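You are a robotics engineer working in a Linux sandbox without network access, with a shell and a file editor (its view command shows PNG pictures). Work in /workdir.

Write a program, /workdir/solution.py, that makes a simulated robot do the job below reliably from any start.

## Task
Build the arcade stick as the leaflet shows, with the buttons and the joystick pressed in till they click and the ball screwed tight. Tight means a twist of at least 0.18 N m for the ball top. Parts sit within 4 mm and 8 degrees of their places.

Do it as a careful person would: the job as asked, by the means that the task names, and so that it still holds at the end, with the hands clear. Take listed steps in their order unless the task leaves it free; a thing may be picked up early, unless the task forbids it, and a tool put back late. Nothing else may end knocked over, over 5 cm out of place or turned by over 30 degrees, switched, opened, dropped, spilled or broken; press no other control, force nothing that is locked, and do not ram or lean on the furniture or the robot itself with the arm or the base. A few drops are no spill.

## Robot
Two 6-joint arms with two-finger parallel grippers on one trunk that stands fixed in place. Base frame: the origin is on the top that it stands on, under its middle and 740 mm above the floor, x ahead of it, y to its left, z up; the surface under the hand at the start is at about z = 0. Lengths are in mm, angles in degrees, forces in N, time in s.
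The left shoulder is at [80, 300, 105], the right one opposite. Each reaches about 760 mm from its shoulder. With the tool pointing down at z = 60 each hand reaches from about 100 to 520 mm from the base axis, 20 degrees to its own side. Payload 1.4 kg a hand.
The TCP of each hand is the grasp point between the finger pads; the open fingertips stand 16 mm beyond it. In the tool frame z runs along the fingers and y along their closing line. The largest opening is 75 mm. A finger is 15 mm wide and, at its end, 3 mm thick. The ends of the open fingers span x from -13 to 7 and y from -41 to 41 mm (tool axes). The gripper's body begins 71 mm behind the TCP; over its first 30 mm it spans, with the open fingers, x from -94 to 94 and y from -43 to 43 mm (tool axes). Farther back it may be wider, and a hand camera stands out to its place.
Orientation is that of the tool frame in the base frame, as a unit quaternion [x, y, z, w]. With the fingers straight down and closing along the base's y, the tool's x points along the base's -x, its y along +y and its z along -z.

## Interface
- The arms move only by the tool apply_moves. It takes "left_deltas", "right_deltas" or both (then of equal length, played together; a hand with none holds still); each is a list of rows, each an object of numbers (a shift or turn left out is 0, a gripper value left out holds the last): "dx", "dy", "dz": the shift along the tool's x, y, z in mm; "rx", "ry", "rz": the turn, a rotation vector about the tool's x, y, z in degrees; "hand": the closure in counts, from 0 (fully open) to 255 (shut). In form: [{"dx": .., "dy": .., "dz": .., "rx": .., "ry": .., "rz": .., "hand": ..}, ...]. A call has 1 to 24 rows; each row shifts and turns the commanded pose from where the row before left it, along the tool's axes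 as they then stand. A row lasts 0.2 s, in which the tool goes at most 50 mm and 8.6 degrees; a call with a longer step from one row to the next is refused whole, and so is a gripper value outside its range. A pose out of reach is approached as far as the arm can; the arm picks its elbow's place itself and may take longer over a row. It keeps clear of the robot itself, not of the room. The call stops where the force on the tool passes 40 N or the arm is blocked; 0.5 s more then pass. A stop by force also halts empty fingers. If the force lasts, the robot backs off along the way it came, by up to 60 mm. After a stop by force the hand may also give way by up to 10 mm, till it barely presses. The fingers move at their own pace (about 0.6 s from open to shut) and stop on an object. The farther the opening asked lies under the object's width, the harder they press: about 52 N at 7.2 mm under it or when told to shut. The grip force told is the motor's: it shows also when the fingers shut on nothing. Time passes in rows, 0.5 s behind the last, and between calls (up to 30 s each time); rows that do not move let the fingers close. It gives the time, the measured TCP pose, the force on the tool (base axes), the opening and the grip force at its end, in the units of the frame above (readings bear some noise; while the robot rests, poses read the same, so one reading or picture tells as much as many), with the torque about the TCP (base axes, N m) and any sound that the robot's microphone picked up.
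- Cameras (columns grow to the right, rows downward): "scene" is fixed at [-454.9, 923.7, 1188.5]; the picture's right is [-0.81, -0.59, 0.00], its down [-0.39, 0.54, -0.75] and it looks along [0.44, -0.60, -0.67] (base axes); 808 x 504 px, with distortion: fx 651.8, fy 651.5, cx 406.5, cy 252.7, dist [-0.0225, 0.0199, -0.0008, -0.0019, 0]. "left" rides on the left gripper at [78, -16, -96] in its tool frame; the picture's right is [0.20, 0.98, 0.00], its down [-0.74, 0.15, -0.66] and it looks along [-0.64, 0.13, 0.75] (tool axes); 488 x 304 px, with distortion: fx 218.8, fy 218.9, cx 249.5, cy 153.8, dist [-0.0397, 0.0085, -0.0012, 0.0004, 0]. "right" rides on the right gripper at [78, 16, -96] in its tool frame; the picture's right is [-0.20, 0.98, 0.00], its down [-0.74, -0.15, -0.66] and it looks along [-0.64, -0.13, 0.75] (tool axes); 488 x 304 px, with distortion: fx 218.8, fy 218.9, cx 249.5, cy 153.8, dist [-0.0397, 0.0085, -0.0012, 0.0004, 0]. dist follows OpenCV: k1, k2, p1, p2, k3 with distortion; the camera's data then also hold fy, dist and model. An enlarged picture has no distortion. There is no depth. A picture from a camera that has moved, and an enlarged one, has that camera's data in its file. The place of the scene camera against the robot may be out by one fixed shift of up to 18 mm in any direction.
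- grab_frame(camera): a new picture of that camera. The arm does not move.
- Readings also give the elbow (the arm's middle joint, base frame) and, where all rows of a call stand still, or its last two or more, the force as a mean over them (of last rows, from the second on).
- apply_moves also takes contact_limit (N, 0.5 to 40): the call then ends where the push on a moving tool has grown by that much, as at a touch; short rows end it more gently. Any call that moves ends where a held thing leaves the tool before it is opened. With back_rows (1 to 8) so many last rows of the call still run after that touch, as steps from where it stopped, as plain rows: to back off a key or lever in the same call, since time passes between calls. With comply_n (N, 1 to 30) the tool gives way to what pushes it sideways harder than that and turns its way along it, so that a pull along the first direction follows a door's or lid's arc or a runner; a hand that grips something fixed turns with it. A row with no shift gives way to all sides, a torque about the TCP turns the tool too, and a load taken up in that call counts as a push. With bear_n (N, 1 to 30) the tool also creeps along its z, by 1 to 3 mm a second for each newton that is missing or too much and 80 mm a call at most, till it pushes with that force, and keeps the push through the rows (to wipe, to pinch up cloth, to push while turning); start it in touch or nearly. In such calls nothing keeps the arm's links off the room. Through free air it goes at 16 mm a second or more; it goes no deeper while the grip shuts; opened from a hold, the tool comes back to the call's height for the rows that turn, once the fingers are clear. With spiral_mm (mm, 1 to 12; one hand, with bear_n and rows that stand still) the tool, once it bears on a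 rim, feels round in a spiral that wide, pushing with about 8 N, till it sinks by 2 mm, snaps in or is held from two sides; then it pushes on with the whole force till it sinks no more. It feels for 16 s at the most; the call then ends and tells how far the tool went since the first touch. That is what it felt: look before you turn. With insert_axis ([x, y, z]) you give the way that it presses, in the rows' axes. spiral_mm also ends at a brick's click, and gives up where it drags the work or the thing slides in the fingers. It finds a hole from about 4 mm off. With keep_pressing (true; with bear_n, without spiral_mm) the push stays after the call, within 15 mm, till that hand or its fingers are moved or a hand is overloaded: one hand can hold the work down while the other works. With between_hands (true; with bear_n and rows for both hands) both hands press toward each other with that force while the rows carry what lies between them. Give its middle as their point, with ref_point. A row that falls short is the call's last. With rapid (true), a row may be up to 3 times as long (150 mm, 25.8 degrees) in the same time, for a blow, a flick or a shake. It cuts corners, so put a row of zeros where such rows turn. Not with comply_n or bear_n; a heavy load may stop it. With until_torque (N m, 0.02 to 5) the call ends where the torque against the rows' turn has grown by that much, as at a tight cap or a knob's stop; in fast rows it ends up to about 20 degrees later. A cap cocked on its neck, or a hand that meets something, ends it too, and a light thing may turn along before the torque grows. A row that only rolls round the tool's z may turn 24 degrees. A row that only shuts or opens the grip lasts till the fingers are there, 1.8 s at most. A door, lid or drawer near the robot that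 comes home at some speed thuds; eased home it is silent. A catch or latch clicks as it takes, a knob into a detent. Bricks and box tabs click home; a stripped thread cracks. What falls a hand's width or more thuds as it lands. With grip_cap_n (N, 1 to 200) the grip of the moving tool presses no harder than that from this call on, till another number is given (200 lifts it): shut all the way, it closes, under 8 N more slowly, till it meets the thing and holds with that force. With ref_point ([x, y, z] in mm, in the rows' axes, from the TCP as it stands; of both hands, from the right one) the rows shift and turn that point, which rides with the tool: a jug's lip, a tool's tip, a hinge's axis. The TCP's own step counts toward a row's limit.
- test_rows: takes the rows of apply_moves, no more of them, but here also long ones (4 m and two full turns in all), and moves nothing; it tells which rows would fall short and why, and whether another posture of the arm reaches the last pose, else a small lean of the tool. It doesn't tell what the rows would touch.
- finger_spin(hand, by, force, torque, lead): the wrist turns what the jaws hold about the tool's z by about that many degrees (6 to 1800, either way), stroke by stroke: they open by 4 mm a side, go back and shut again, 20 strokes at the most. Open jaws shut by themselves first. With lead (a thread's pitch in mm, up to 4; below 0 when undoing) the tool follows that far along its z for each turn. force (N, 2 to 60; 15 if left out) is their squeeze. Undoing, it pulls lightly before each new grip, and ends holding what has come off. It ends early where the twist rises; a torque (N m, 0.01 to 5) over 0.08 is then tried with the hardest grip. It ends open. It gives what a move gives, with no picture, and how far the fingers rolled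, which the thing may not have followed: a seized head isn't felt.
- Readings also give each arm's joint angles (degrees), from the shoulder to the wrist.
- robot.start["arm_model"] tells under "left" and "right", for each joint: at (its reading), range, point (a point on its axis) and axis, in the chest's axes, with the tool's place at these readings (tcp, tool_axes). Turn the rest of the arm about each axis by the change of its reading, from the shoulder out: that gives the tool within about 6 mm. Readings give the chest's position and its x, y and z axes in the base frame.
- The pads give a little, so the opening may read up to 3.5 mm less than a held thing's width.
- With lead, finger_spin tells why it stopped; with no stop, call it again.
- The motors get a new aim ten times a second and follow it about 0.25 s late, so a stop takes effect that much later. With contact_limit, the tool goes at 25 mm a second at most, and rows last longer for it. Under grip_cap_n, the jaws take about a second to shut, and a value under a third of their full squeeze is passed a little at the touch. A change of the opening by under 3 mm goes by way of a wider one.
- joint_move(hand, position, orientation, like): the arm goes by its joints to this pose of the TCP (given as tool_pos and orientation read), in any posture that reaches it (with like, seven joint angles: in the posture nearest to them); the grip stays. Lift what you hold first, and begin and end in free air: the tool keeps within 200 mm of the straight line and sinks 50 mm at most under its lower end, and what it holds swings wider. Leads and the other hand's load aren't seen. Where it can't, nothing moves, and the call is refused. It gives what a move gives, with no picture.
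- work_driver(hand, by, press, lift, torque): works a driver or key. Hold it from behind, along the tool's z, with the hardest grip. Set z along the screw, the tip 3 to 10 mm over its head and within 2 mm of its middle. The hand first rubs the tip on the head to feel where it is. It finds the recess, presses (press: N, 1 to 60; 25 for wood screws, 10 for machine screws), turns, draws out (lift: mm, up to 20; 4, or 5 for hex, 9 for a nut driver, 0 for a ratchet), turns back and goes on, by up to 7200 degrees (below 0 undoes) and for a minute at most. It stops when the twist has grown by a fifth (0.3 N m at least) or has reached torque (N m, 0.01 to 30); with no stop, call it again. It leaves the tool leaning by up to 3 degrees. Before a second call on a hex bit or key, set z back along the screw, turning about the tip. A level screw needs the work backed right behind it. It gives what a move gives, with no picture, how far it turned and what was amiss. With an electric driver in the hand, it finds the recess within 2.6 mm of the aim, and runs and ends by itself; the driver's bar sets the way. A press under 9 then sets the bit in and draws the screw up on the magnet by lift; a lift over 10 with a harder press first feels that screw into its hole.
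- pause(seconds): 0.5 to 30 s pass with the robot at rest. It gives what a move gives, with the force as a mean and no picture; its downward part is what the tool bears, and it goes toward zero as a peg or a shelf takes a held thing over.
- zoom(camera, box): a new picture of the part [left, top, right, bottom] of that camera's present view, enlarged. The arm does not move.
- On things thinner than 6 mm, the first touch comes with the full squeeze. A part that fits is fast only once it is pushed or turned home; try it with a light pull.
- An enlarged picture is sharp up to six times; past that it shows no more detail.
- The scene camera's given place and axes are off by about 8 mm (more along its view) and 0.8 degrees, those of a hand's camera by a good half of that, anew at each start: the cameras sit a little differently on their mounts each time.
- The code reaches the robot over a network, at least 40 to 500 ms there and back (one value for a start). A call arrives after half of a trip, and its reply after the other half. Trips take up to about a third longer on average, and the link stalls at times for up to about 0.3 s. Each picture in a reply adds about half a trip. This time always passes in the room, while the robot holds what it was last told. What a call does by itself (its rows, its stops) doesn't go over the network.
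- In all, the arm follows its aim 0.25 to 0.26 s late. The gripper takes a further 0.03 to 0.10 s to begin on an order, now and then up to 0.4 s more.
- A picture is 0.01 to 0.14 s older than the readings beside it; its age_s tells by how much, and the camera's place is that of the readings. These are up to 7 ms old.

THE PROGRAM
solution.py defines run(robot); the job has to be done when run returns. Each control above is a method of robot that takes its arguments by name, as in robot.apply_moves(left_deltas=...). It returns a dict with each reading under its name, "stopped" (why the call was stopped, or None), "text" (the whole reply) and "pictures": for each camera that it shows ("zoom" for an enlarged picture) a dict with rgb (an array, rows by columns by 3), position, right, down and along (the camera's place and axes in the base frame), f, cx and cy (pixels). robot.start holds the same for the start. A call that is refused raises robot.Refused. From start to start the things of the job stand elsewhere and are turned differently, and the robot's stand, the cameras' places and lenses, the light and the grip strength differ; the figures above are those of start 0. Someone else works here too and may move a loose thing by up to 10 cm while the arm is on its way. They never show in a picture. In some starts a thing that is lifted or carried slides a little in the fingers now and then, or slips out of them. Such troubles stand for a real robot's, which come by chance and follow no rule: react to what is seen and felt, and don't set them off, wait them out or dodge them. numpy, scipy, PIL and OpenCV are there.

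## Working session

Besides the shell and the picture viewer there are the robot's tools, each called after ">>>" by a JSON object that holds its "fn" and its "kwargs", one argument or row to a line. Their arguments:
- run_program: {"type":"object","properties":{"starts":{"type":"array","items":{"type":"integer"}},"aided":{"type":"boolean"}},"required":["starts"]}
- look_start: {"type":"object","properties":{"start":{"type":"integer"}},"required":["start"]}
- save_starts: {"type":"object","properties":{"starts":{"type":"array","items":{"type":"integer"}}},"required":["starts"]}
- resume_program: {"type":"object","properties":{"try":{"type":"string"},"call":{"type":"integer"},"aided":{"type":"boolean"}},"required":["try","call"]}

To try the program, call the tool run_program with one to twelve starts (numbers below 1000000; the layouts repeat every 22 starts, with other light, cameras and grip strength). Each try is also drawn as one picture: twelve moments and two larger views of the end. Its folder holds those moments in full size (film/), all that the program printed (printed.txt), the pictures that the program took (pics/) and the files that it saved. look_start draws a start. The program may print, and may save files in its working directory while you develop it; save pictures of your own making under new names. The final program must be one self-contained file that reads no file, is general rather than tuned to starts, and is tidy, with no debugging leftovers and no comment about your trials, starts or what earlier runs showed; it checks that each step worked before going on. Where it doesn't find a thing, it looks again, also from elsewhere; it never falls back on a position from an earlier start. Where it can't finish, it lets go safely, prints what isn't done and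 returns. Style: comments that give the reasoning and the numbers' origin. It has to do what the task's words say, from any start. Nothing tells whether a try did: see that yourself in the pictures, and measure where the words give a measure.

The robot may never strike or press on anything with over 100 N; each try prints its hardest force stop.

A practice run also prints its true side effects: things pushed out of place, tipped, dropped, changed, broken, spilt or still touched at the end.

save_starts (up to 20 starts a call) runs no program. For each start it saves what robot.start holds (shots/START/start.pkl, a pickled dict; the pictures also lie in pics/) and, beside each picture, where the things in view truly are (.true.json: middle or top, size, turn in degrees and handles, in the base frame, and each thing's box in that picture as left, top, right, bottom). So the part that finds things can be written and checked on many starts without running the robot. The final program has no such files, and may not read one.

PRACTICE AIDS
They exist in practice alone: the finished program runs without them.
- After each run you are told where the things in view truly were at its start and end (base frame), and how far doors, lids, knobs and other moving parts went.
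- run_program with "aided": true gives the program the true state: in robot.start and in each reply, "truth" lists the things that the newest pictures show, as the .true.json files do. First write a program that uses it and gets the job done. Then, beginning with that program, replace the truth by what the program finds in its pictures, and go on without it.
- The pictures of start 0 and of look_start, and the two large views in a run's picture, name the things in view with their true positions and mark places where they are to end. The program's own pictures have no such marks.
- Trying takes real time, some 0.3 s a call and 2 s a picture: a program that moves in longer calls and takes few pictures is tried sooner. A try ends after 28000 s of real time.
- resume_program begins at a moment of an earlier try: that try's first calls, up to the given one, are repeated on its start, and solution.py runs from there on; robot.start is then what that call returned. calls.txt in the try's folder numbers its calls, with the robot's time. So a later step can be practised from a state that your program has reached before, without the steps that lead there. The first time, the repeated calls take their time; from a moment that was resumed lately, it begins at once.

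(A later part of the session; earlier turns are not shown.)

```bash
cd /workdir; cat src/e_find.py src/f_clear.py
```

```text
# ---------------------------------------------------------------- finding things in a picture

def grid_around(centre, half, cell):
    steps = np.arange(-half, half + cell / 2, cell)
    return np.stack(np.meshgrid(centre[0] + steps, centre[1] + steps, indexing="ij"), -1)


def from_above(view, grid, z, mask):
    """The picture laid on a level plane, and where it shows that plane."""
    points = np.dstack([grid, np.full(grid.shape[:2], z)])
    return sample(view.image, view.pixels(points)), view.shows(points, mask)


def peaks(scores, count, apart):
    """The places of the highest scores, no two closer than `apart` cells."""
    scores = scores.copy()
    for _ in range(count):
        i, j = np.unravel_index(scores.argmax(), scores.shape)
        yield i, j
        scores[max(0, i - apart):i + apart + 1, max(0, j - apart):j + apart + 1] = -np.inf


def case_pattern(filled, yaw, cell):
    """Where the case's top is dark (channel 0) and coloured (channel 1), seen from above."""
    half = int(170 / cell)
    pattern = np.zeros((2, 2 * half + 1, 2 * half + 1), np.float32)

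    def paint(points, dark, coloured):
        corners = cv2.convexHull(((carry(upright(0, 0, 0, yaw), points)[:, 1::-1] / cell + half) * 16).astype(np.int32))
        for layer, value in zip(pattern, (dark, coloured)):
            cv2.fillConvexPoly(layer, corners, value, shift=4)

    paint(case_body(np.eye(4)) * 0.95, -0.6, -0.6)
    strip, *patches = label_pieces()
    paint(strip.points, 0.3, 0.3)
    for patch in patches:
        paint(patch.points, 0, 1.5)
    for number, seat in enumerate(SNAP_SEATS):
        paint(hole_piece(seat).points, float(number >= filled), float(number < filled and seat is not STICK_SEAT))
    return np.dstack(pattern)


def find_case(view, filled, mask, heights=(0.0,)):
    """The case's pose as this picture alone tells it, or None.

    Before the calibration the camera's height is in doubt, so several are tried.
    """
    cell, yaws, guesses = 5.0, np.arange(60) * 6 * DEGREE, []
    grid = grid_around(view.eye[:2] + 150 * unit(view.camera[:2, 2]), 330, cell)
    patterns = [case_pattern(filled, yaw, cell) for yaw in yaws]
    for z in CASE_HEIGHT + np.array(heights):
        image, seen = from_above(view, grid, z, mask)
        value = image.max(2)
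        ground = cv2.morphologyEx(value, cv2.MORPH_CLOSE, np.ones((13, 13), np.uint8))
        dark = np.clip((0.65 - value / (ground + 1e-3)) / 0.25, 0, 1)
        coloured = np.clip(((value - image.min(2)) / (value + 0.1) - 0.25) / 0.2, 0, 1)
        marks = np.dstack([dark * (1 - coloured), coloured]) * seen[..., None]
        half = len(patterns[0]) // 2
        marks = np.pad(marks, ((half, half), (half, half), (0, 0)))
        scores = np.array([cv2.matchTemplate(marks, pattern, cv2.TM_CCORR) for pattern in patterns])
        guesses += [(scores[:, i, j].max(), upright(*grid[i, j], z, yaws[scores[:, i, j].argmax()]))
                    for i, j in peaks(scores.max(0), 2, 4)]
    guesses.sort(key=lambda guess: -guess[0])
    # A score of 90 is about three holes, the least that can fix the pose.
    fits = [fit(view, guess, case_pieces(filled), [25] * 3 + [6 * DEGREE] * 3, 8, view.tool, mask)
            for score, guess in guesses[:3] if score > max(90, 0.8 * guesses[0][0])]
    best = max(fits, key=lambda found: found.count * found.support, default=None)
    return best if best and best.support > 0.7 and best.count > 100 else None


def find_fingers(view):
    """The tool's true pose, by the fingers' outline.  The camera may sit over 10 mm off its place."""
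    pieces, mask = hand_pieces(view.opening), np.zeros(view.size[::-1], np.uint8)
    starts = [view.tool @ shift(*step) for step in block(*[(-7, 0, 7)] * 3)]
    reach = view.focal[0] / 25   # 5 mm at the fingertips
    fits = [fit(view, start, pieces, [8] * 3 + [0.5 * DEGREE] * 3, reach, view.tool, mask) for start in starts]
    return max(fits, key=lambda found: found.support)


def calibrate(arms, sightings, fingers):
    """Fits the arms' errors, their cameras' mounts and the case's pose to what was seen.

    `sightings` and `fingers` are pairs of a view and a fit in it, of the case and of the
    fingers.  Returns the case's pose and how badly each sighting agrees (1 is usual).
    """
    def whiten(found, floor):
        return np.linalg.cholesky(inverse(inverse(found.information) + np.diag(np.square(floor)))).T

    groups = []
    for arm in arms:
        mine = [(view, found) for view, found in sightings if view.arm is arm]
        tips = [(view, found) for view, found in fingers if view.arm is arm]
        groups.append(dict(
            arm=arm, q=np.array([view.q for view, _ in mine]), way=np.array([view.way for view, _ in mine]),
            camera_in_case=np.array([inverse(found.pose) @ view.camera for view, found in mine]),
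            # What this model of the arm cannot explain: about 0.6 mm and 0.15 degrees.
            weights=np.array([whiten(found, [0.6] * 3 + [0.15 * DEGREE] * 3) for _, found in mine]),
            tips=[(inverse(view.camera) @ found.pose, whiten(found, [0.1] * 3 + [0.3 * DEGREE] * 3))
                  for view, found in tips]))
    first = sightings[0][1].pose
    mount_spread = np.array([5] * 3 + [0.6 * DEGREE] * 3)

    def unpack(state):
        case = upright(first[0, 3] + state[0], first[1, 3] + state[1], CASE_HEIGHT, yaw_of(first) + state[2] * DEGREE)
        return case, [(USUAL_ERRORS + own[:3] * ERROR_SPREAD, arm.given_mount @ twist(own[3] * mount_spread),
                       shift(*arm.base) @ twist(USUAL_FOOT + own[4] * FOOT_SPREAD) @ shift(*-arm.base))
                      for arm, own in zip(arms, state[3:].reshape(-1, 5, 6))]

    def misses(state):
        case, models = unpack(state)
        of_case, of_fingers = [], []
        for group, (errors, mount, foot) in zip(groups, models):
            of_fingers += [weight @ untwist(mount @ tool) for tool, weight in group["tips"]]
            if len(group["q"]):
                tools = foot @ group["arm"].nominal(group["q"] + group["arm"].bend(group["q"], group["way"], errors))
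                miss = untwist(inverse(tools) @ case @ group["camera_in_case"] @ inverse(mount))
                of_case += list(np.einsum("nij,nj->ni", group["weights"], miss))
        return np.array(of_case), np.ravel(of_fingers)

    def residuals(state):
        of_case, of_fingers = misses(state)
        # Damping large misses keeps one false sighting from spoiling the rest.
        of_case = of_case / (1 + (length(of_case)[:, None] / 6) ** 2) ** 0.35
        return np.r_[of_case.ravel(), of_fingers, state[3:]]

    state = least_squares(residuals, np.zeros(3 + 30 * len(arms)), max_nfev=40, ftol=1e-4).x
    case, models = unpack(state)
    for arm, model in zip(arms, models):
        arm.errors, arm.mount, arm.foot = model
    views = [view for arm in arms for view, _ in sightings if view.arm is arm]
    return case, dict(zip(views, length(misses(state)[0]) / np.sqrt(6)))


def colour_mask(view, colour):
    """The pixels that clearly have this colour, and next to them the faint ones of rims and shaded sides."""
    hue, saturation, value = cv2.split(cv2.cvtColor(view.image, cv2.COLOR_RGB2HSV))
    # Red, orange and yellow lie 22 degrees apart; the others have more room.
    off = np.abs(wrap(hue - HUES[colour], 360)) - (10 if HUES[colour] < 60 else 20)
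    clear = (off < 0) & (saturation > 0.4) & (saturation * value > 0.09)
    own = np.ptp(COLOURS[colour]) / max(COLOURS[colour])
    faint = (off < 5) & (saturation > 0.22 * own) & (saturation * value > 0.025)
    return faint & cv2.dilate(clear.astype(np.uint8), np.ones((11, 11), np.uint8))


def silhouette(view, frame, pieces):
    mask = np.zeros(view.size[::-1], np.uint8)
    for piece in pieces:
        corners = np.clip(view.hull(carry(frame, piece.points))[1], -9999, 9999)
        cv2.fillConvexPoly(mask, (corners * 8).round().astype(np.int32), 1, shift=3)
    return mask


def shown_share(view, frame, pieces, mask):
    points = carry(frame, np.vstack([piece.points for piece in pieces]))
    return view.shows(points, mask).mean()


def refit(view, kind, frame, mask, off=8.0):
    """Fits a resting part that may be so far off.

    Its height and tilt are kept, since what it rests on tells them better than a picture does.
    """
    middle = middle_of(kind, frame)
    turning = 8 * DEGREE if kind is JOYSTICK or abs(frame[2, 2]) < 0.9 else 1e-4
    found = fit(view, frame, kind.pieces, [off, off, 1.5, 0.5 * DEGREE, 0.5 * DEGREE, turning],
                max(2.0, 0.9 * off * view.sharpness(middle)), shift(*middle), mask)
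    ray = middle_of(kind, found.pose) - view.eye
    spot = view.eye + ray * (middle[2] - view.eye[2]) / ray[2]
    return found._replace(pose=upright(*spot, yaw_of(found.pose @ inverse(frame))) @ shift(*-middle) @ frame)


def sight_load(view, kind, held, off):
    """Fits the part between the fingers.  They centre it, but it can slide and swing between the pads."""
    pivot = pose(view.tool[:3, :3], place_of(view.tool @ held @ shift(z=kind.grip)))
    spread = [2, 0.5, 2, 1 * DEGREE, 3 * DEGREE, 2 * DEGREE if kind is JOYSTICK else 1e-4]

    def attempt(step):
        guess = pivot @ twist(step) @ inverse(pivot) @ view.tool @ held
        return fit(view, guess, kind.pieces, spread, off * view.sharpness(place_of(pivot)), pivot)

    found = attempt(np.zeros(6))
    if found.support < 0.75:
        slid = block((-5, 0, 5), (0,), (-3, 3, 9), (0,), np.array([-15, 0, 15]) * DEGREE, (0,))
        found = max(found, *map(attempt, slid), key=lambda each: each.support)
    return found


def explain_blob(view, blob, centre, kinds, tumbled, floor, mask):
    """Which of these parts, resting how, a patch of colour is: (kind, pose) or None."""
    def overlap(kind, frame):
        shape = silhouette(view, frame, kind.pieces) & (1 - mask)
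        return np.count_nonzero(shape & blob) / max(np.count_nonzero(shape | blob), 1)

    def judge(kind, guess):
        found = refit(view, kind, guess, mask)
        share = overlap(kind, found.pose)
        good = share > 0.78 and found.support > 0.6 and shown_share(view, found.pose, kind.pieces, mask) > 0.7
        return good * (2.4 * share + 0.6 * found.support), kind, found.pose

    options = [judge(kind, resting(kind, view.on_plane(centre, floor + kind.height / 2)[0])) for kind in kinds]
    if max(option[0] for option in options) < 2.8:
        for kind in tumbled.intersection(kinds):
            for tilt, height in kind.fallen:
                middle = view.on_plane(centre, floor + height)[0]
                guesses = [resting(kind, middle, yaw, tilt) for yaw in np.arange(12 if tilt < 3 else 1) * 30 * DEGREE]
                shares = np.array([overlap(kind, guess) for guess in guesses])
                # Parts mostly stand, so a fallen one has to fit clearly better.
                options += [(score - 0.1, *rest) for score, *rest in
                            (judge(kind, guesses[i]) for i in np.argsort(-shares)[:3] if shares[i] > 0.6)]
    score, kind, frame = max(options, key=lambda option: option[0])
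    return (kind, frame) if score > 0 else None


def find_coloured(view, tumbled, floor, mask):
    """The coloured parts that rest at this height, as (kind, pose); the `tumbled` kinds may have fallen over."""
    found = []
    for colour in COLOURS:
        count, labels, stats, centres = cv2.connectedComponentsWithStats(colour_mask(view, colour) & (1 - mask))
        for label in range(1, count):
            scale = view.focal[0] / max(view.depth(view.on_plane(centres[label], floor + 16)[0]), 1)
            # In square mm: from the sleeve seen end on to a button that the picture's corner stretches.
            if scale > 0.4 and 150 < stats[label, cv2.CC_STAT_AREA] / scale ** 2 < 4000:
                blob = cv2.morphologyEx((labels == label).astype(np.uint8), cv2.MORPH_CLOSE, np.ones((5, 5), np.uint8))
                kinds = [kind for kind in KINDS if kind.colour == colour]
                found.append(explain_blob(view, blob, centres[label], kinds, tumbled, floor, mask))
    return [each for each in found if each]


def find_outline(view, outlines, z, mask):
    """Where on a level plane edges run along one of these closed outlines: (place, its number).

    Only the edges' directions count, not which side is lighter: their angles are doubled.
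    """
    cell, half = 2.5, 18
    grid = grid_around(view.eye[:2] + 150 * unit(view.camera[:2, 2]), 300, cell)
    image, seen = from_above(view, grid, z, mask)
    slope = np.einsum("kij,k->ij", np.gradient(image.mean(2)), [1, 1j])
    field = seen * slope ** 2 / (np.abs(slope) ** 2 + 0.008 ** 2)
    field = np.pad(np.dstack([field.real, field.imag]).astype(np.float32), ((half, half), (half, half), (0, 0)))
    scores = []
    for outline in outlines:
        points = outline[:, 0] + 1j * outline[:, 1]
        sides = np.roll(points, -1) - points
        marks = points[:, None] + sides[:, None] * np.linspace(0.1, 0.9, 240 // len(points))
        pattern = np.zeros((2 * half + 1,) * 2, complex)
        cells = tuple((axis / cell).round().astype(int) + half for axis in (marks.real, marks.imag))
        np.add.at(pattern, cells, -(sides / np.abs(sides))[:, None] ** 2 / marks.size)
        scores.append(cv2.matchTemplate(field, np.dstack([pattern.real, pattern.imag]).astype(np.float32), cv2.TM_CCORR))
    scores = np.array(scores)
    # A lone corner scores a half.
    return [(grid[i, j], scores[:, i, j].argmax()) for i, j in peaks(scores.max(0), 3, 8) if scores[:, i, j].max() > 0.5]


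def surface(view, frame, points, mask):
    """The colours at these points of a part, where they show."""
    points = carry(frame, points)
    return sample(view.image, view.pixels(points))[view.shows(points, mask)]


def is_joystick(view, found, mask):
    """Its plate is evenly grey; the few points behind the shaft are left out."""
    plate = surface(view, found.pose, np.vstack([ring(14, PLATE_TOP), ring(22, PLATE_TOP)]), mask)
    if found.support < 0.72 or len(plate) < 70:
        return False
    low, high = np.percentile(plate.mean(1), [15, 85])
    return low > 0.2 and high < 1.25 * low and np.median(np.ptp(plate, axis=1)) < 0.12


def is_washer(view, found, mask):
    """It is a black ring on a lighter ground."""
    face, ground = (surface(view, found.pose, ring(radius, 2), mask) for radius in (13, 25))
    if found.support < 0.8 or len(face) < 36 or len(ground) < 24:
        return False
    return np.percentile(face.max(1), 90) < min(0.45, 0.7 * np.median(ground.max(1)))


def find_joysticks(view, floor, mask):
    yaws = np.arange(12) * 7.5 * DEGREE
    squares = [carry(upright(0, 0, 0, yaw), ring(27 * np.sqrt(2), 0, 8)[1::2]) for yaw in yaws]
    fits = [refit(view, JOYSTICK, upright(*spot, floor, yaws[number]), mask, 4)
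            for spot, number in find_outline(view, squares, floor + PLATE_TOP, mask)]
    return [(JOYSTICK, found.pose) for found in fits if is_joystick(view, found, mask)]


def find_washers(view, floors, mask):
    """The washer's apparent size tells on which of these heights it lies."""
    washers = []
    for spot, _ in find_outline(view, [ring(20)], np.mean(floors) + 2, mask):
        guess = upright(*spot, np.mean(floors))
        free = fit(view, guess, WASHER.pieces, [15, 15, 15, 0.5 * DEGREE, 0.5 * DEGREE, 1e-4], 4, mask=mask).pose
        floor = min(floors, key=lambda z: abs(z - free[2, 3]))
        found = refit(view, WASHER, upright(*view.on_plane(view.pixels(place_of(free)), floor)[0]), mask, 2)
        if abs(free[2, 3] - floor) < 15 and is_washer(view, found, mask):
            washers.append((WASHER, found.pose))
    return washers
# ---------------------------------------------------------------- keeping clear of things

# A box, grown sideways by `radius` so that it serves as a drum too; `into` leads into its frame.
Solid = namedtuple("Solid", "into half radius")


def solid(frame, xs, ys, zs, radius=0.0):
    bounds = np.array([xs, ys, zs], float)
    return Solid(inverse(frame @ shift(*bounds.mean(1))), np.ptp(bounds, axis=1) / 2, radius)


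def post(frame, radius, low, high):
    return solid(frame, (0, 0), (0, 0), (low, high), radius)


def rod(start, end, radius):
    rotation = Rotation.align_vectors([unit(np.subtract(end, start))], [UP])[0].as_matrix()
    return post(pose(rotation, start), radius, -radius, length(np.subtract(end, start)) + radius)


def distance(body, points):
    x, y, z = np.moveaxis(np.abs(points @ body.into[:3, :3].T + body.into[:3, 3]) - body.half, -1, 0)
    side = np.hypot(np.maximum(x, 0), np.maximum(y, 0)) + np.minimum(np.maximum(x, y), 0) - body.radius
    return np.hypot(np.maximum(side, 0), np.maximum(z, 0)) + np.minimum(np.maximum(side, z), 0)


def gap(spheres, solids):
    """The least distance between each stack of spheres (x, y, z, radius) and any solid, up to 60."""
    least = np.full(spheres.shape[:-2], 60.0)
    if spheres.size:
        low, high = spheres[..., :3].reshape(-1, 3).min(0), spheres[..., :3].reshape(-1, 3).max(0)
        for body in solids:
            if distance(body, (low + high) / 2) < length(high - low) / 2 + 100:
                least = np.minimum(least, (distance(body, spheres[..., :3]) - spheres[..., 3]).min(-1))
    return least


def part_solids(kind, frame):
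    if kind is JOYSTICK:
        return [solid(frame, (-27, 27), (-27, 27), (0, PLATE_TOP)), post(frame, 4.5, 0, SHAFT_TOP)]
    if kind in BUTTON_KINDS:
        return [post(frame, kind.radius, 0, 25.7), post(frame, kind.radius - 4.7, 0, kind.height)]
    return [post(frame, kind.radius, 0, kind.height)]


def hand_spheres(opening):
    """Spheres that fill the fingers, the gripper's body and the camera, in the tool's frame."""
    spheres = [(x, y, -86, 15) for x in (-79, -55, -32, -8) for y in (-28, 0, 28)]
    spheres += [(40, 0, -100, 20), (82, 14, -103, 20), (82, -14, -103, 20), (-44, 0, -125, 30)]
    # Height, back edge and thickness of a finger, from its tip to its root.
    for z, back, thick in ((14.6, -6, 2.7), (8, -12, 4), (0, -19, 5.5), (-10, -26, 7), (-20, -33, 11),
                           (-30, -40, 15), (-42, -60, 20), (-58, -84, 25)):
        xs = np.linspace(back + thick / 2, 7 - thick / 2, int((7 - back) / max(thick, 6)) + 1)
        spheres += [(x, side * (opening + thick) / 2, z, thick / 2) for x in xs for side in (-1, 1)]
    return np.array(spheres)


def load_spheres(kind, held):
    rims = [ring(kind.radius, z, 12) for z in (0, min(kind.height, 30))]
    return np.pad(carry(held, np.vstack(rims)), ((0, 0), (0, 1)))


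def carried(tool, spheres):
    centres = carry(tool, spheres[:, :3])
    return np.concatenate([centres, np.broadcast_to(spheres[:, 3:], centres.shape[:-1] + (1,))], -1)


def limbs(arm, q):
    """The tool's pose, and the arm as rods (start, end, radius): upper arm, forearm, wrist, two motors."""
    tool, axes, points = arm.true_chain(q)
    shoulder, elbow, wrist = (points[..., i, :] for i in (1, 2, 3))
    knuckle, palm = np.moveaxis(carry(tool, [[-44, 0, -166], [-44, 0, -125]]), -2, 0)
    return tool, [(shoulder, elbow, 40), (elbow, wrist, 42), (wrist, knuckle, 38), (knuckle, palm, 32),
                  (knuckle - 45 * axes[..., 4, :], knuckle - 70 * axes[..., 4, :], 38)]


def arm_solids(arm, q):
    tool, rods = limbs(arm, q)
    return [rod(*each) for each in rods] + [solid(tool, (-94, 102), (-62, 62), (-125, -40)),
                                            solid(tool, (-45, 7), (-50, 50), (-40, 16))]


def arm_bodies(arm, q):
    """The arm as convex bodies, for what it hides in a picture."""
    tool, rods = limbs(arm, q)
    cube = block(*[(-1, 1)] * 3)
    return [np.vstack([start + radius * cube, end + radius * cube]) for start, end, radius in rods] + [
        carry(tool, block((-94, 102), (-62, 62), (-125, 16)))]


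def foot_solids(arm):
    """The arm's column, and the plate that it is bolted on."""
    frame = arm.foot @ shift(*arm.base[:2])
    return [post(frame, 50, 0, 145), solid(frame, (-40, 40), (-100, 100), (0, 8))]


def clearance(arm, q, solids, riders):
    """How far the arm and the spheres that ride with its tool stay from the solids, in each posture."""
    tool, rods = limbs(arm, q)
    spheres = []
    for start, end, radius in rods:
        count = 1 + int(np.ceil(length(end - start).max() / 45))
        centres = np.moveaxis(np.linspace(start, end, count), 0, -2)
        spheres.append(np.concatenate([centres, np.full(centres.shape[:-1] + (1,), radius)], -1))
    return np.minimum(gap(np.concatenate(spheres, -2), solids), gap(carried(tool, riders), solids + foot_solids(arm)))


def climb(arm, tool, height):
    """Postures straight up from a pose to that height.

    The wrist cannot point down when the hand is high, so the hand leans outward as far as needed.
    """
    outward = unit((place_of(tool) - arm.base) * [1, 1, 0])
    leans = turn(np.arange(0, 41, 4)[:, None] * DEGREE * np.cross(outward, UP)) @ tool[:3, :3]
    rises = np.linspace(0, height - tool[2, 3], max(1, int(np.ceil((height - tool[2, 3]) / 15)) + 1))[1:]
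    if not len(rises):
        return np.zeros((0, 6))
    q, found = arm.solve(pose(leans, (place_of(tool) + rises[:, None] * UP)[:, None]))
    return q[np.arange(len(q)), found.argmax(1)][found.any(1)]


def tucked(arm, q, reach=200.0):
    """A posture with the same heading and roll, and the hand drawn in and up."""
    target = pose(hand_turn(0, 18 * DEGREE), arm.base * [1, 1, 0] + [reach, 0, 175])
    folded = arm.solve(target)[0]
    folded[[0, 5]] = q[[0, 5]]
    return folded


def parked(arm):
    """Where an arm waits.  Only the left one has room to turn outward."""
    return tucked(arm, np.eye(6)[0] * (-20 if arm.side == "left" else 0) * DEGREE, 170)


def route(arm, goal, solids, riders):
    """The postures of a way to the posture `goal`: up, over and down."""
    start, end = arm.tool, arm.tool_for(goal)
    hang = (riders[:, 2] + riders[:, 3]).max()
    # Whatever else stands on the table is lower than this; the swing passes above it.
    unknown = [solid(np.eye(4), (-2000, 2000), (-2000, 2000), (-100, 70))]
    ends = clearance(arm, np.array([arm.q, goal]), solids, riders)
    best = (-np.inf, None)
    for height in (92 + hang, 125 + hang):
        rise = np.vstack([arm.q, climb(arm, start, height)])
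        sink = np.vstack([goal, climb(arm, end, height)])[::-1]
        first, last = tucked(arm, rise[-1]), tucked(arm, sink[0])
        for vias in ([], [first], [last], [first, last]):
            corners = [rise[-1], *vias, sink[0]]
            swing = np.vstack([np.linspace(a, b, int(np.abs(b - a).max() / (4 * DEGREE)) + 2)
                               for a, b in zip(corners, corners[1:])])
            # The way may be as tight as its ends are, and elsewhere should leave 20 mm.
            room = min(clearance(arm, swing, solids, riders).min() + max(0, 20 - ends.min()) / 2,
                       gap(carried(arm.tool_for(swing), riders), unknown).min() + 5, 20)
            if room > best[0] + 2:
                best = (room, np.vstack([rise, swing, sink])[1:])
            if best[0] > 18:
                return best[1]
    if best[0] < 3:
        raise Setback(f"the {arm.side} arm has no free way to {place_of(end).round()}")
    return best[1]
```

```bash
cd /workdir; cat src/g_bench.py src/h_plan.py src/i_scout.py
```

```text
# ---------------------------------------------------------------- what is known of the bench

# From this many pixels a mm on, a picture tells a red button from the ball and a standing
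# part from a fallen one.
SURE = 0.9


@dataclass(eq=False)
class Part:
    """A loose part, and how sharp the picture was that it is known from."""
    kind: Kind
    frame: np.ndarray
    sharpness: float

    @property
    def middle(self):
        return middle_of(self.kind, self.frame)

    @property
    def bodies(self):
        return [carry(self.frame, piece.points) for piece in self.kind.pieces]


class Bench:
    def __init__(self, arms):
        self.arms = arms
        self.case, self.case_known = None, False
        self.filled = 0         # so many seats hold their parts, fastened or not
        self.loose = []
        self.stands = []        # where the washer's stand is, once that is known
        self.tumbled = set()    # the kinds of which a part has fallen
        # Spots of the table, and for each the chance that a part there is still unnoticed.
        self.spots = block(np.arange(0, 641, 40), np.arange(-880, 481, 40), (15,))
        self.unnoticed = np.ones(len(self.spots))
        # The wall on the right leaves room for the arm as it starts, and for the parts.
        self.wall = min(arms[1].base[1] - 145, np.vstack(arm_bodies(arms[1], arms[1].q))[:, 1].min() - 5)

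    def other(self, arm):
        return self.arms[1 - self.arms.index(arm)]

    def parts(self, kind):
        return [part for part in self.loose if part.kind is kind]

    def complete(self):
        wanted = [seat.kind for seat in SEATS[self.filled:]]
        return all(len(self.parts(kind)) == wanted.count(kind) for kind in KINDS)

    def seated(self):
        return [Part(seat.kind, self.case @ shift(*seat.place), SURE) for seat in SEATS[:self.filled]]

    # ---- room

    def solids(self, arm, farthest, without=None):
        """All that this arm has to keep clear of on a way out to x = `farthest`, the other arm parked."""
        other, big = self.other(arm), 2000
        sides = [part.middle[1] for part in self.loose]
        self.wall = min([self.wall] + [side - 62 for side in sides])
        # The leaflets lean back by 35 degrees behind the parts, and at least 480 mm out.
        leaflets = pose(turn([0, 35 * DEGREE, 0]), (max(480, farthest + 25), 0, 0))
        found = arm_solids(other, parked(other)) + foot_solids(other) + [
            solid(leaflets, (0, big), (-big, big), (0, 290)),
            solid(np.eye(4), (-big, big), (-big, self.wall), (-big, big)),
            post(np.eye(4), 50, 0, 48), rod((0, 0, 30), (-164, 0, 534), 24)]   # the mast between the arms
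        found += [post(frame, WASHER.radius, 0, STAND_HEIGHT) for frame in self.stands]
        if self.case is not None:
            found.append(solid(self.case, *np.outer(CASE_HALF, (-1, 1)), (-CASE_HEIGHT, 0)))
            for part in self.loose + self.seated():
                found += part_solids(part.kind, part.frame) if part is not without else []
        return found

    def free_spots(self, kind, without=None):
        """Spots of the table that were seen and have room for this part and the fingers."""
        solids = self.solids(self.arms[0], 0, without) + foot_solids(self.arms[0])
        room = gap(np.pad(self.spots, ((0, 0), (0, 1)))[:, None], solids)
        return self.spots[(room > min(kind.radius + 28, 59)) & (self.unnoticed < 0.3) & (self.spots[:, 0] > 120)]

    # ---- what a look would show

    def sharpness(self, arm, q, points):
        """How many pixels a mm at each point would get from each posture; 0 where it would not show."""
        view, cameras = View(arm.link.start["pictures"][arm.side], arm), arm.tool_for(q) @ arm.mount
        local = carry(inverse(cameras), points)
        pixels = local[..., :2] / np.maximum(local[..., 2:], 1) * view.focal + view.centre
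        shown = view.within(pixels, 20) & (sample(view.cover(margin=10), np.clip(pixels, -9, 9999)) == 0)
        if self.case is not None:
            eyes = place_of(cameras)[:, None]
            crossing = points + (eyes - points) * (CASE_HEIGHT - points[:, 2:]) / (eyes[..., 2:] - points[:, 2:])
            for point in (points, crossing):
                shown &= (points[:, 2] >= CASE_HEIGHT) | (np.abs(carry(inverse(self.case), point)[..., :2]) > CASE_HALF).any(-1)
        return shown * view.focal[0] / length(local)

    def chances(self, arm, q):
        """The chance that a look from each posture notices a part at each spot."""
        return 0.7 * np.clip((self.sharpness(arm, q, self.spots) - 0.35) / 0.35, 0, 1)

    def gains(self, arm, q):
        """How much a look from each posture promises.  The parts are laid out within half a metre of the case."""
        likely = self.unnoticed * np.exp(-(apart(self.spots, place_of(self.case)) / 450) ** 4)
        doubtful = np.reshape([part.middle for part in self.loose if part.sharpness < SURE], (-1, 3))
        extra = (self.sharpness(arm, q, doubtful) > 0.5).sum(1) if len(doubtful) else 0
        return self.chances(arm, q) @ likely + 1.5 * extra

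    def expect_near(self, point, spread):
        self.unnoticed = np.maximum(self.unnoticed, 4 * np.exp(-0.5 * (apart(self.spots, point) / spread) ** 2))

    def lose(self, kind, point, spread):
        self.tumbled.add(kind)
        self.expect_near(point, spread)

    # ---- what a look has shown

    def cover(self, view, *bodies):
        other = self.other(view.arm)
        return view.cover(arm_bodies(other, parked(other)) + list(bodies))

    def sight_case(self, view, mask, off=5.0):
        """The case's pose as this picture shows it, or None.  A case that has been moved is followed."""
        pieces, scale = case_pieces(self.filled), view.focal[0] / max(130, view.eye[2])
        found = fit(view, self.case, pieces, [off] * 3 + [0.6 * DEGREE] * 3, max(2, off * scale), view.tool, mask)
        clear = shown_share(view, self.case, pieces, mask) > 0.3 and view.sharpness(place_of(self.case)) > 0.55
        if found.support < 0.7 or found.count < 80:
            if not clear or found.support >= 0.7:
                return None
            found = find_case(view, self.filled, mask)
            if not found:
                self.case_known = False
                return None
        seen = upright(*found.pose[:2, 3], CASE_HEIGHT, yaw_of(found.pose))
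        moved = untwist(inverse(self.case) @ seen)
        if clear:
            self.case_known = True
            if length(moved[:2]) > 5 or abs(moved[5]) > 1.5 * DEGREE:
                print("dev: case moved", moved * [1, 1, 1, 57, 57, 57], found.support, found.count)  # dev
                self.case = seen
        return found.pose

    def detect(self, view):
        """The loose parts in this picture, as (kind, pose)."""
        wanted = {seat.kind for seat in SEATS[self.filled:]}
        seated = [body for part in self.seated() for body in part.bodies]
        levels = [(0.0, [case_body(self.case)])]
        if self.tumbled & wanted:
            levels.append((CASE_HEIGHT, [carry(self.case, piece.points) for piece in label_pieces()[1:]]))
        found = []
        for floor, hiding in levels:
            mask = self.cover(view, *seated, *hiding)
            here = find_coloured(view, self.tumbled, floor, mask)
            here += find_joysticks(view, floor, mask) if JOYSTICK in wanted else []
            here += find_washers(view, (floor,) if floor else (0, STAND_HEIGHT), mask) if WASHER in wanted else []
            for kind, frame in here:
                on_case = (np.abs((inverse(self.case) @ frame)[:2, 3]) < CASE_HALF).all()
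                if kind in (self.tumbled & wanted if floor else wanted) and on_case == bool(floor):
                    found.append((kind, frame))
        return found

    def recheck(self, view, part):
        """A known part that this picture hasn't turned up: it is fitted anew, or forgotten if it is gone."""
        nearer = [other for other in self.loose + self.seated()
                  if length(other.middle - view.eye) < length(part.middle - view.eye) - 15]
        hiding = [body for other in nearer for body in other.bodies]
        mask = self.cover(view, *hiding, *([case_body(self.case)] if part.middle[2] < CASE_HEIGHT else []))
        if view.sharpness(part.middle) > SURE and shown_share(view, part.frame, part.kind.pieces, mask) > 0.75:
            found = refit(view, part.kind, part.frame, mask, 6)
            if found.support > 0.6:
                part.frame, part.sharpness = found.pose, view.sharpness(part.middle)
            else:
                print("dev: gone", part.kind.name, part.middle, found.support)  # dev
                self.loose.remove(part)
                self.expect_near(part.middle, 70)

    def take_in(self, view):
        """Brings what is known up to date with a picture."""
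        self.sight_case(view, self.cover(view))
        if not self.case_known:
            return
        found = [Part(kind, frame, view.sharpness(place_of(frame))) for kind, frame in self.detect(view)]
        for part in list(self.loose):
            if all(apart(part.middle, new.middle) > 22 for new in found):
                self.recheck(view, part)
        for new in found:
            same = [part for part in self.loose if apart(part.middle, new.middle) <= 22]
            if all(new.sharpness > min(part.sharpness, SURE) for part in same):
                self.loose = [part for part in self.loose if part not in same] + [new]
                if new.kind is WASHER and abs(new.frame[2, 3] - STAND_HEIGHT) < 1:
                    self.stands = [new.frame @ shift(z=-STAND_HEIGHT)]
# ---------------------------------------------------------------- choosing grips

YAWS = np.arange(24) * 15 * DEGREE
PITCHES = np.array([0, 6, 12, 18, 26, 34, 42]) * DEGREE
# A leaning hand reaches farther, but sees and presses less well.
LEANING_COSTS = (PITCHES / (14 * DEGREE)) ** 2
STOPOVER_COST = 5.0
Plan = namedtuple("Plan", "cost arm part tool direct")


def grips_on(kind, frame, yaws=YAWS):
    """The tool's poses, by pitch and yaw, that hold an upright part standing at `frame`."""
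    rotation = hand_turn(yaws + yaw_of(frame)[..., None, None], PITCHES[:, None])
    point = place_of(frame)[..., None, None, :] + kind.grip * UP
    return pose(rotation, point - rotation[..., 2] * (16 - kind.below))


def pose_costs(bench, arm, tools, rises, opening, without=None):
    """How bad each pose of the tool is, taken at these heights above itself; infinite where it won't do."""
    q, found = arm.solve(np.array([shift(z=rise) @ tools for rise in rises]))
    costs, usable = np.full(tools.shape[:-2], np.inf), found.all(0)
    if usable.any():
        solids = bench.solids(arm, place_of(tools)[..., 0].min(), without)
        room = clearance(arm, q[:, usable], solids, hand_spheres(opening)).min(0)
        slack = arm.range_left(q[:, usable]).min(0)
        # Little room, a joint near its end, a far turned wrist and a nearly straight elbow all count.
        costs[usable] = (np.where(room > -1, 4 * np.exp(-room / 5) + 12 * np.exp(-np.maximum(room, -1)), np.inf)
                         + np.exp(-slack / (3 * DEGREE)) + 12 * np.exp(-slack / DEGREE)
                         + 0.1 * q[0, usable, 5] ** 2 + 4 * np.exp(-q[0, usable, 2] / (20 * DEGREE)))
    return costs


def taking_costs(bench, arm, kind, tools, without):
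    return pose_costs(bench, arm, tools, (0, 25), kind.width + 18, without)


def seating_costs(bench, arm, seat, tools):
    """The costs of bringing a part into its seat; the tools' last axis runs through YAWS."""
    costs = pose_costs(bench, arm, tools, (seat.stop, seat.entry + 8), seat.kind.width + 7)
    if seat is BALL_SEAT:
        # Before it may be let go, the ball has to be turned on by a good third of a turn.
        costs = np.max([np.roll(costs, steps, -1) for steps in range(10)], 0)
    return costs


def seat_grips(bench, seat):
    return grips_on(seat.kind, bench.case @ shift(*seat.place))


def stopovers(bench, arms, seat, without=None):
    """Places to set a part down, what going on from each to its seat costs, and each arm's costs there."""
    spots = bench.free_spots(seat.kind, without)
    reaches = np.array([apart(spots, arm.base) for arm in arms])
    spots = spots[((reaches > 200) & (reaches < 460)).any(0)]
    spots = spots[np.argsort(apart(spots, place_of(bench.case)))][:72:3]
    frames = upright(spots[:, 0], spots[:, 1], 0, np.zeros(len(spots)))
    onward, there = np.full(len(spots), np.inf), {}
    for arm in arms:
        there[arm] = taking_costs(bench, arm, seat.kind, grips_on(seat.kind, frames, YAWS[::2]), without).min(-1)
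        seating = seating_costs(bench, arm, seat, seat_grips(bench, seat)).min(-1) + LEANING_COSTS
        onward = np.minimum(onward, (there[arm] + seating).min(-1))
    return frames, onward, there


def plan(bench, arms, seat):
    """Which arm takes which part how, and whether it can bring it straight to the seat."""
    kind, plans, takes = seat.kind, [], []

    def choose(arm, part, tools, costs, direct):
        best = np.unravel_index(costs.argmin(), costs.shape)
        plans.append(Plan(costs[best], arm, part, tools[best], direct))

    # Round parts go in turned any way, the joystick by quarter turns: every sixth of YAWS.
    classes = 6 if kind is JOYSTICK else 1
    for arm in arms:
        seating = seating_costs(bench, arm, seat, seat_grips(bench, seat))
        seating = np.tile(seating.reshape(len(PITCHES), -1, classes).min(1), len(YAWS) // classes)
        for part in bench.parts(kind):
            tools = grips_on(kind, part.frame)
            costs = taking_costs(bench, arm, kind, tools, part)
            takes.append((arm, part, tools, costs))
            choose(arm, part, tools, costs + seating + LEANING_COSTS[:, None], True)
    if min(each.cost for each in plans) > STOPOVER_COST + 3:
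        _, onward, there = stopovers(bench, arms, seat)
        for arm, part, tools, costs in takes:
            rest = (there[arm] + onward[:, None]).min(0, initial=np.inf) + STOPOVER_COST + LEANING_COSTS / 4
            choose(arm, part, tools, costs + rest[:, None], False)
    best = min(plans, key=lambda each: each.cost)
    if best.cost == np.inf:
        raise Setback(f"no grip brings the {kind.name} to its seat")
    return best
# ---------------------------------------------------------------- getting about and looking

Load = namedtuple("Load", "kind held")   # `held` is the part's pose in the tool's frame


class Scout:
    """Moves the arms through free air, one at a time, and finds out where things are."""

    def __init__(self, robot):
        self.link = Link(robot)
        self.arms = [Arm(self.link, side) for side in ("left", "right")]
        self.bench = Bench(self.arms)
        self.arm, self.load = self.arms[0], None
        self.calibrated = []

    def riders(self, opening):
        spheres = hand_spheres(opening)
        return np.vstack([spheres, load_spheres(*self.load)]) if self.load else spheres

    def travel(self, goal, opening=None):
        arm = self.arm
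        solids = self.bench.solids(arm, max(arm.tool[0, 3], arm.tool_for(goal)[0, 3]))
        arm.follow(route(arm, goal, solids, self.riders(max(arm.opening, opening or 0))), 32.0, opening)

    def hover(self, tool, rise, opening=None):
        """Travels to so high above a pose of the tool."""
        postures = climb(self.arm, tool, tool[2, 3] + rise)
        if not len(postures):
            raise Setback(f"the {self.arm.side} arm cannot get above {place_of(tool).round()}")
        self.travel(postures[-1], opening)

    def lift(self, rise, opening=None, wait=0):
        arm = self.arm
        arm.follow(np.vstack([arm.q, climb(arm, arm.tool, arm.tool[2, 3] + rise)]), 10.0, opening, wait)

    def park(self):
        if np.abs(self.arm.q - parked(self.arm)).max() > 5 * DEGREE:
            self.travel(parked(self.arm))

    def use(self, arm):
        if arm is not self.arm:
            self.park()
            self.arm = arm

    def look(self, around=None, reach=65.0):
        """A picture of the hand's camera; with `around`, enlarged to `reach` mm about that point."""
        arm = self.arm
        if around is None:
            return View(self.link.call("grab_frame", camera=arm.side)["pictures"][arm.side], arm)
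        whole = View(self.link.start["pictures"][arm.side], arm)
        half = np.minimum(reach * whole.sharpness(around) * np.array([1.6, 1]), whole.size / 2 - 1)
        middle = np.clip(whole.pixels(around), half, whole.size - half)
        box = np.r_[middle - half, middle + half].round().astype(int).tolist()
        return View(self.link.call("zoom", camera=arm.side, box=box)["pictures"]["zoom"], arm)

    def cover(self, view):
        """What the arms and the load hide."""
        bodies = Part(self.load.kind, view.tool @ self.load.held, SURE).bodies if self.load else []
        return self.bench.cover(view, *bodies)

    def viewpoints(self, arm):
        """Free postures to look from, high enough for an arm that is not calibrated yet."""
        spots = block((180, 260, 340), (140, 175), (4, 14, 28))   # reach, height and pitch
        targets = pose(hand_turn(0, spots[:, 2] * DEGREE), arm.base * [1, 1, 0] + np.insert(spots[:, :2], 1, 0, 1))
        bent, found = arm.solve(targets)
        turns = block(np.arange(-80, 101, 20), (-14, 0, 14), np.arange(-105, 106, 35)) * DEGREE
        q = np.repeat(bent[found], len(turns), 0)
        q[:, [0, 4, 5]] = np.tile(turns + [0, 90 * DEGREE, 0], (found.sum(), 1))
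        return q[clearance(arm, q, self.bench.solids(arm, 0), self.riders(FULL_OPENING)) > 30]

    # ---- the case, and the arms' errors

    def case_worth(self, arm, q, case):
        marks = carry(case, [(*seat.place[:2], 0) for seat in SNAP_SEATS] + [(-120, 60, 0), (-60, 60, 0)])
        return np.minimum(self.bench.sharpness(arm, q, marks), 0.8).mean(1)

    def case_views(self, count):
        """Pictures of where the case is thought to be, from postures that differ as much as they can."""
        arm, bench = self.arm, self.bench
        options, used = self.viewpoints(arm), []
        for number in range(count):
            # Till it has been seen, the table in front of the arm is searched from left to right.
            case = upright(300, -100 - 150 * (number % 3), CASE_HEIGHT) if bench.case is None else bench.case
            worth = self.case_worth(arm, options, case)
            good = options[worth >= (0.75 if used else 0.97) * worth.max()]
            novelty = np.min([length((good - q) * [1, 1, 1, 1, 1.5, 0.5]) for q in used + [arm.q]], 0)
            used.append(good[novelty.argmax() if used else novelty.argmin()])
            try:
                self.travel(used[-1], None if self.load else FULL_OPENING)
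            except Setback:
                continue
            yield self.look()

    def sightings_of_case(self, wanted, views):
        sightings = []
        for view in self.case_views(wanted + 5):
            views.append(view)
            found = find_case(view, 0, view.cover(), (-20, 0, 20))
            if found:
                sightings.append((view, found))
                self.bench.case = upright(*found.pose[:2, 3], CASE_HEIGHT, yaw_of(found.pose))
            if len(sightings) == wanted:
                break
        return sightings

    def calibrate(self):
        """Finds the cameras' mounts by the fingers, and the arms' errors by the case seen from many postures."""
        bench, (left, right), fingers, views = self.bench, self.arms, [], []
        for self.arm in self.arms:
            view = self.look(place_of(self.arm.tool), 50)
            fingers.append((view, find_fingers(view)))
            self.arm.mount = inverse(fingers[-1][1].pose) @ view.camera
        self.arm = left
        for _ in range(3):
            self.use(right)
            sightings = self.sightings_of_case(6, views)
            if len(sightings) < 3:
                continue
            # The left arm is left out where the case, and so its parts, are too far for it to see well.
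            if self.case_worth(left, self.viewpoints(left), bench.case).max() > 0.45:
                self.use(left)
                sightings += self.sightings_of_case(6, views)
                # One more look by the first arm shows whether the case has been moved meanwhile.
                self.use(right)
                sightings += self.sightings_of_case(1, views)
            bench.case, misfits = calibrate(self.arms, sightings, fingers)
            misfits = np.array([misfits[view] for view, _ in sightings])
            self.note("misfits", str(misfits), len(views), [found.support for _, found in fingers])  # dev
            self.calibrated = [arm for arm in self.arms if sum(view.arm is arm for view, _ in sightings) >= 3]
            if misfits[-1] < 3 and (misfits > 3).sum() < 2:
                break
        if not self.calibrated:
            raise Setback("the case was not found")
        bench.case_known, case = True, bench.case
        for view in views:
            if view.arm in self.calibrated:
                view.locate()
                bench.take_in(view)
                bench.unnoticed *= 1 - bench.chances(view.arm, view.q[None])[0]
        bench.case, bench.case_known = case, True

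    def find_case_again(self):
        for arm in [self.arm] if self.load else sorted(self.calibrated, key=lambda arm: arm is not self.arm):
            self.use(arm)
            for view in self.case_views(6):
                self.bench.sight_case(view, self.cover(view))
                if self.bench.case_known:
                    return
        raise Setback("the case was not found again")

    # ---- the parts

    def survey(self, *closely):
        """Takes in what shows from here, and looks closely at these parts and all doubtful ones."""
        bench, view = self.bench, self.look()
        bench.take_in(view)
        if not bench.case_known:
            raise Setback("the case is not where it was")
        mask = self.cover(view)
        for part in list(bench.loose):
            wanted = any(apart(part.middle, other.middle) < 22 for other in closely)
            doubtful = part.sharpness < SURE and view.sharpness(part.middle) > 0.45
            if part in bench.loose and (wanted or doubtful) and view.shows(part.middle[None], mask)[0]:
                part.sharpness += 0.1   # so a part that shows badly is not looked at for ever
                bench.take_in(self.look(part.middle))

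    def search(self, satisfied, looks):
        """Looks round, each time from where most is to be gained, till `satisfied` tells so."""
        bench = self.bench
        for _ in range(looks):
            if satisfied():
                break
            choices = []
            for arm in self.calibrated:
                q = self.viewpoints(arm)
                # A look costs about as much time as turning a joint by 2 rad, a change of arms as much again.
                effort = 2 + np.abs(q - arm.q).max(1) + 2 * (arm is not self.arm)
                gains = bench.gains(arm, q) / effort
                choices.append((gains.max(), arm, q[gains.argmax()]))
            gain, arm, q = max(choices, key=lambda choice: choice[0])
            self.note("search", arm.side, round(gain, 2), len(bench.loose))  # dev
            bench.unnoticed *= 1 - bench.chances(arm, q[None])[0]
            self.use(arm)
            self.travel(q, FULL_OPENING)
            self.survey()
        return satisfied()
```

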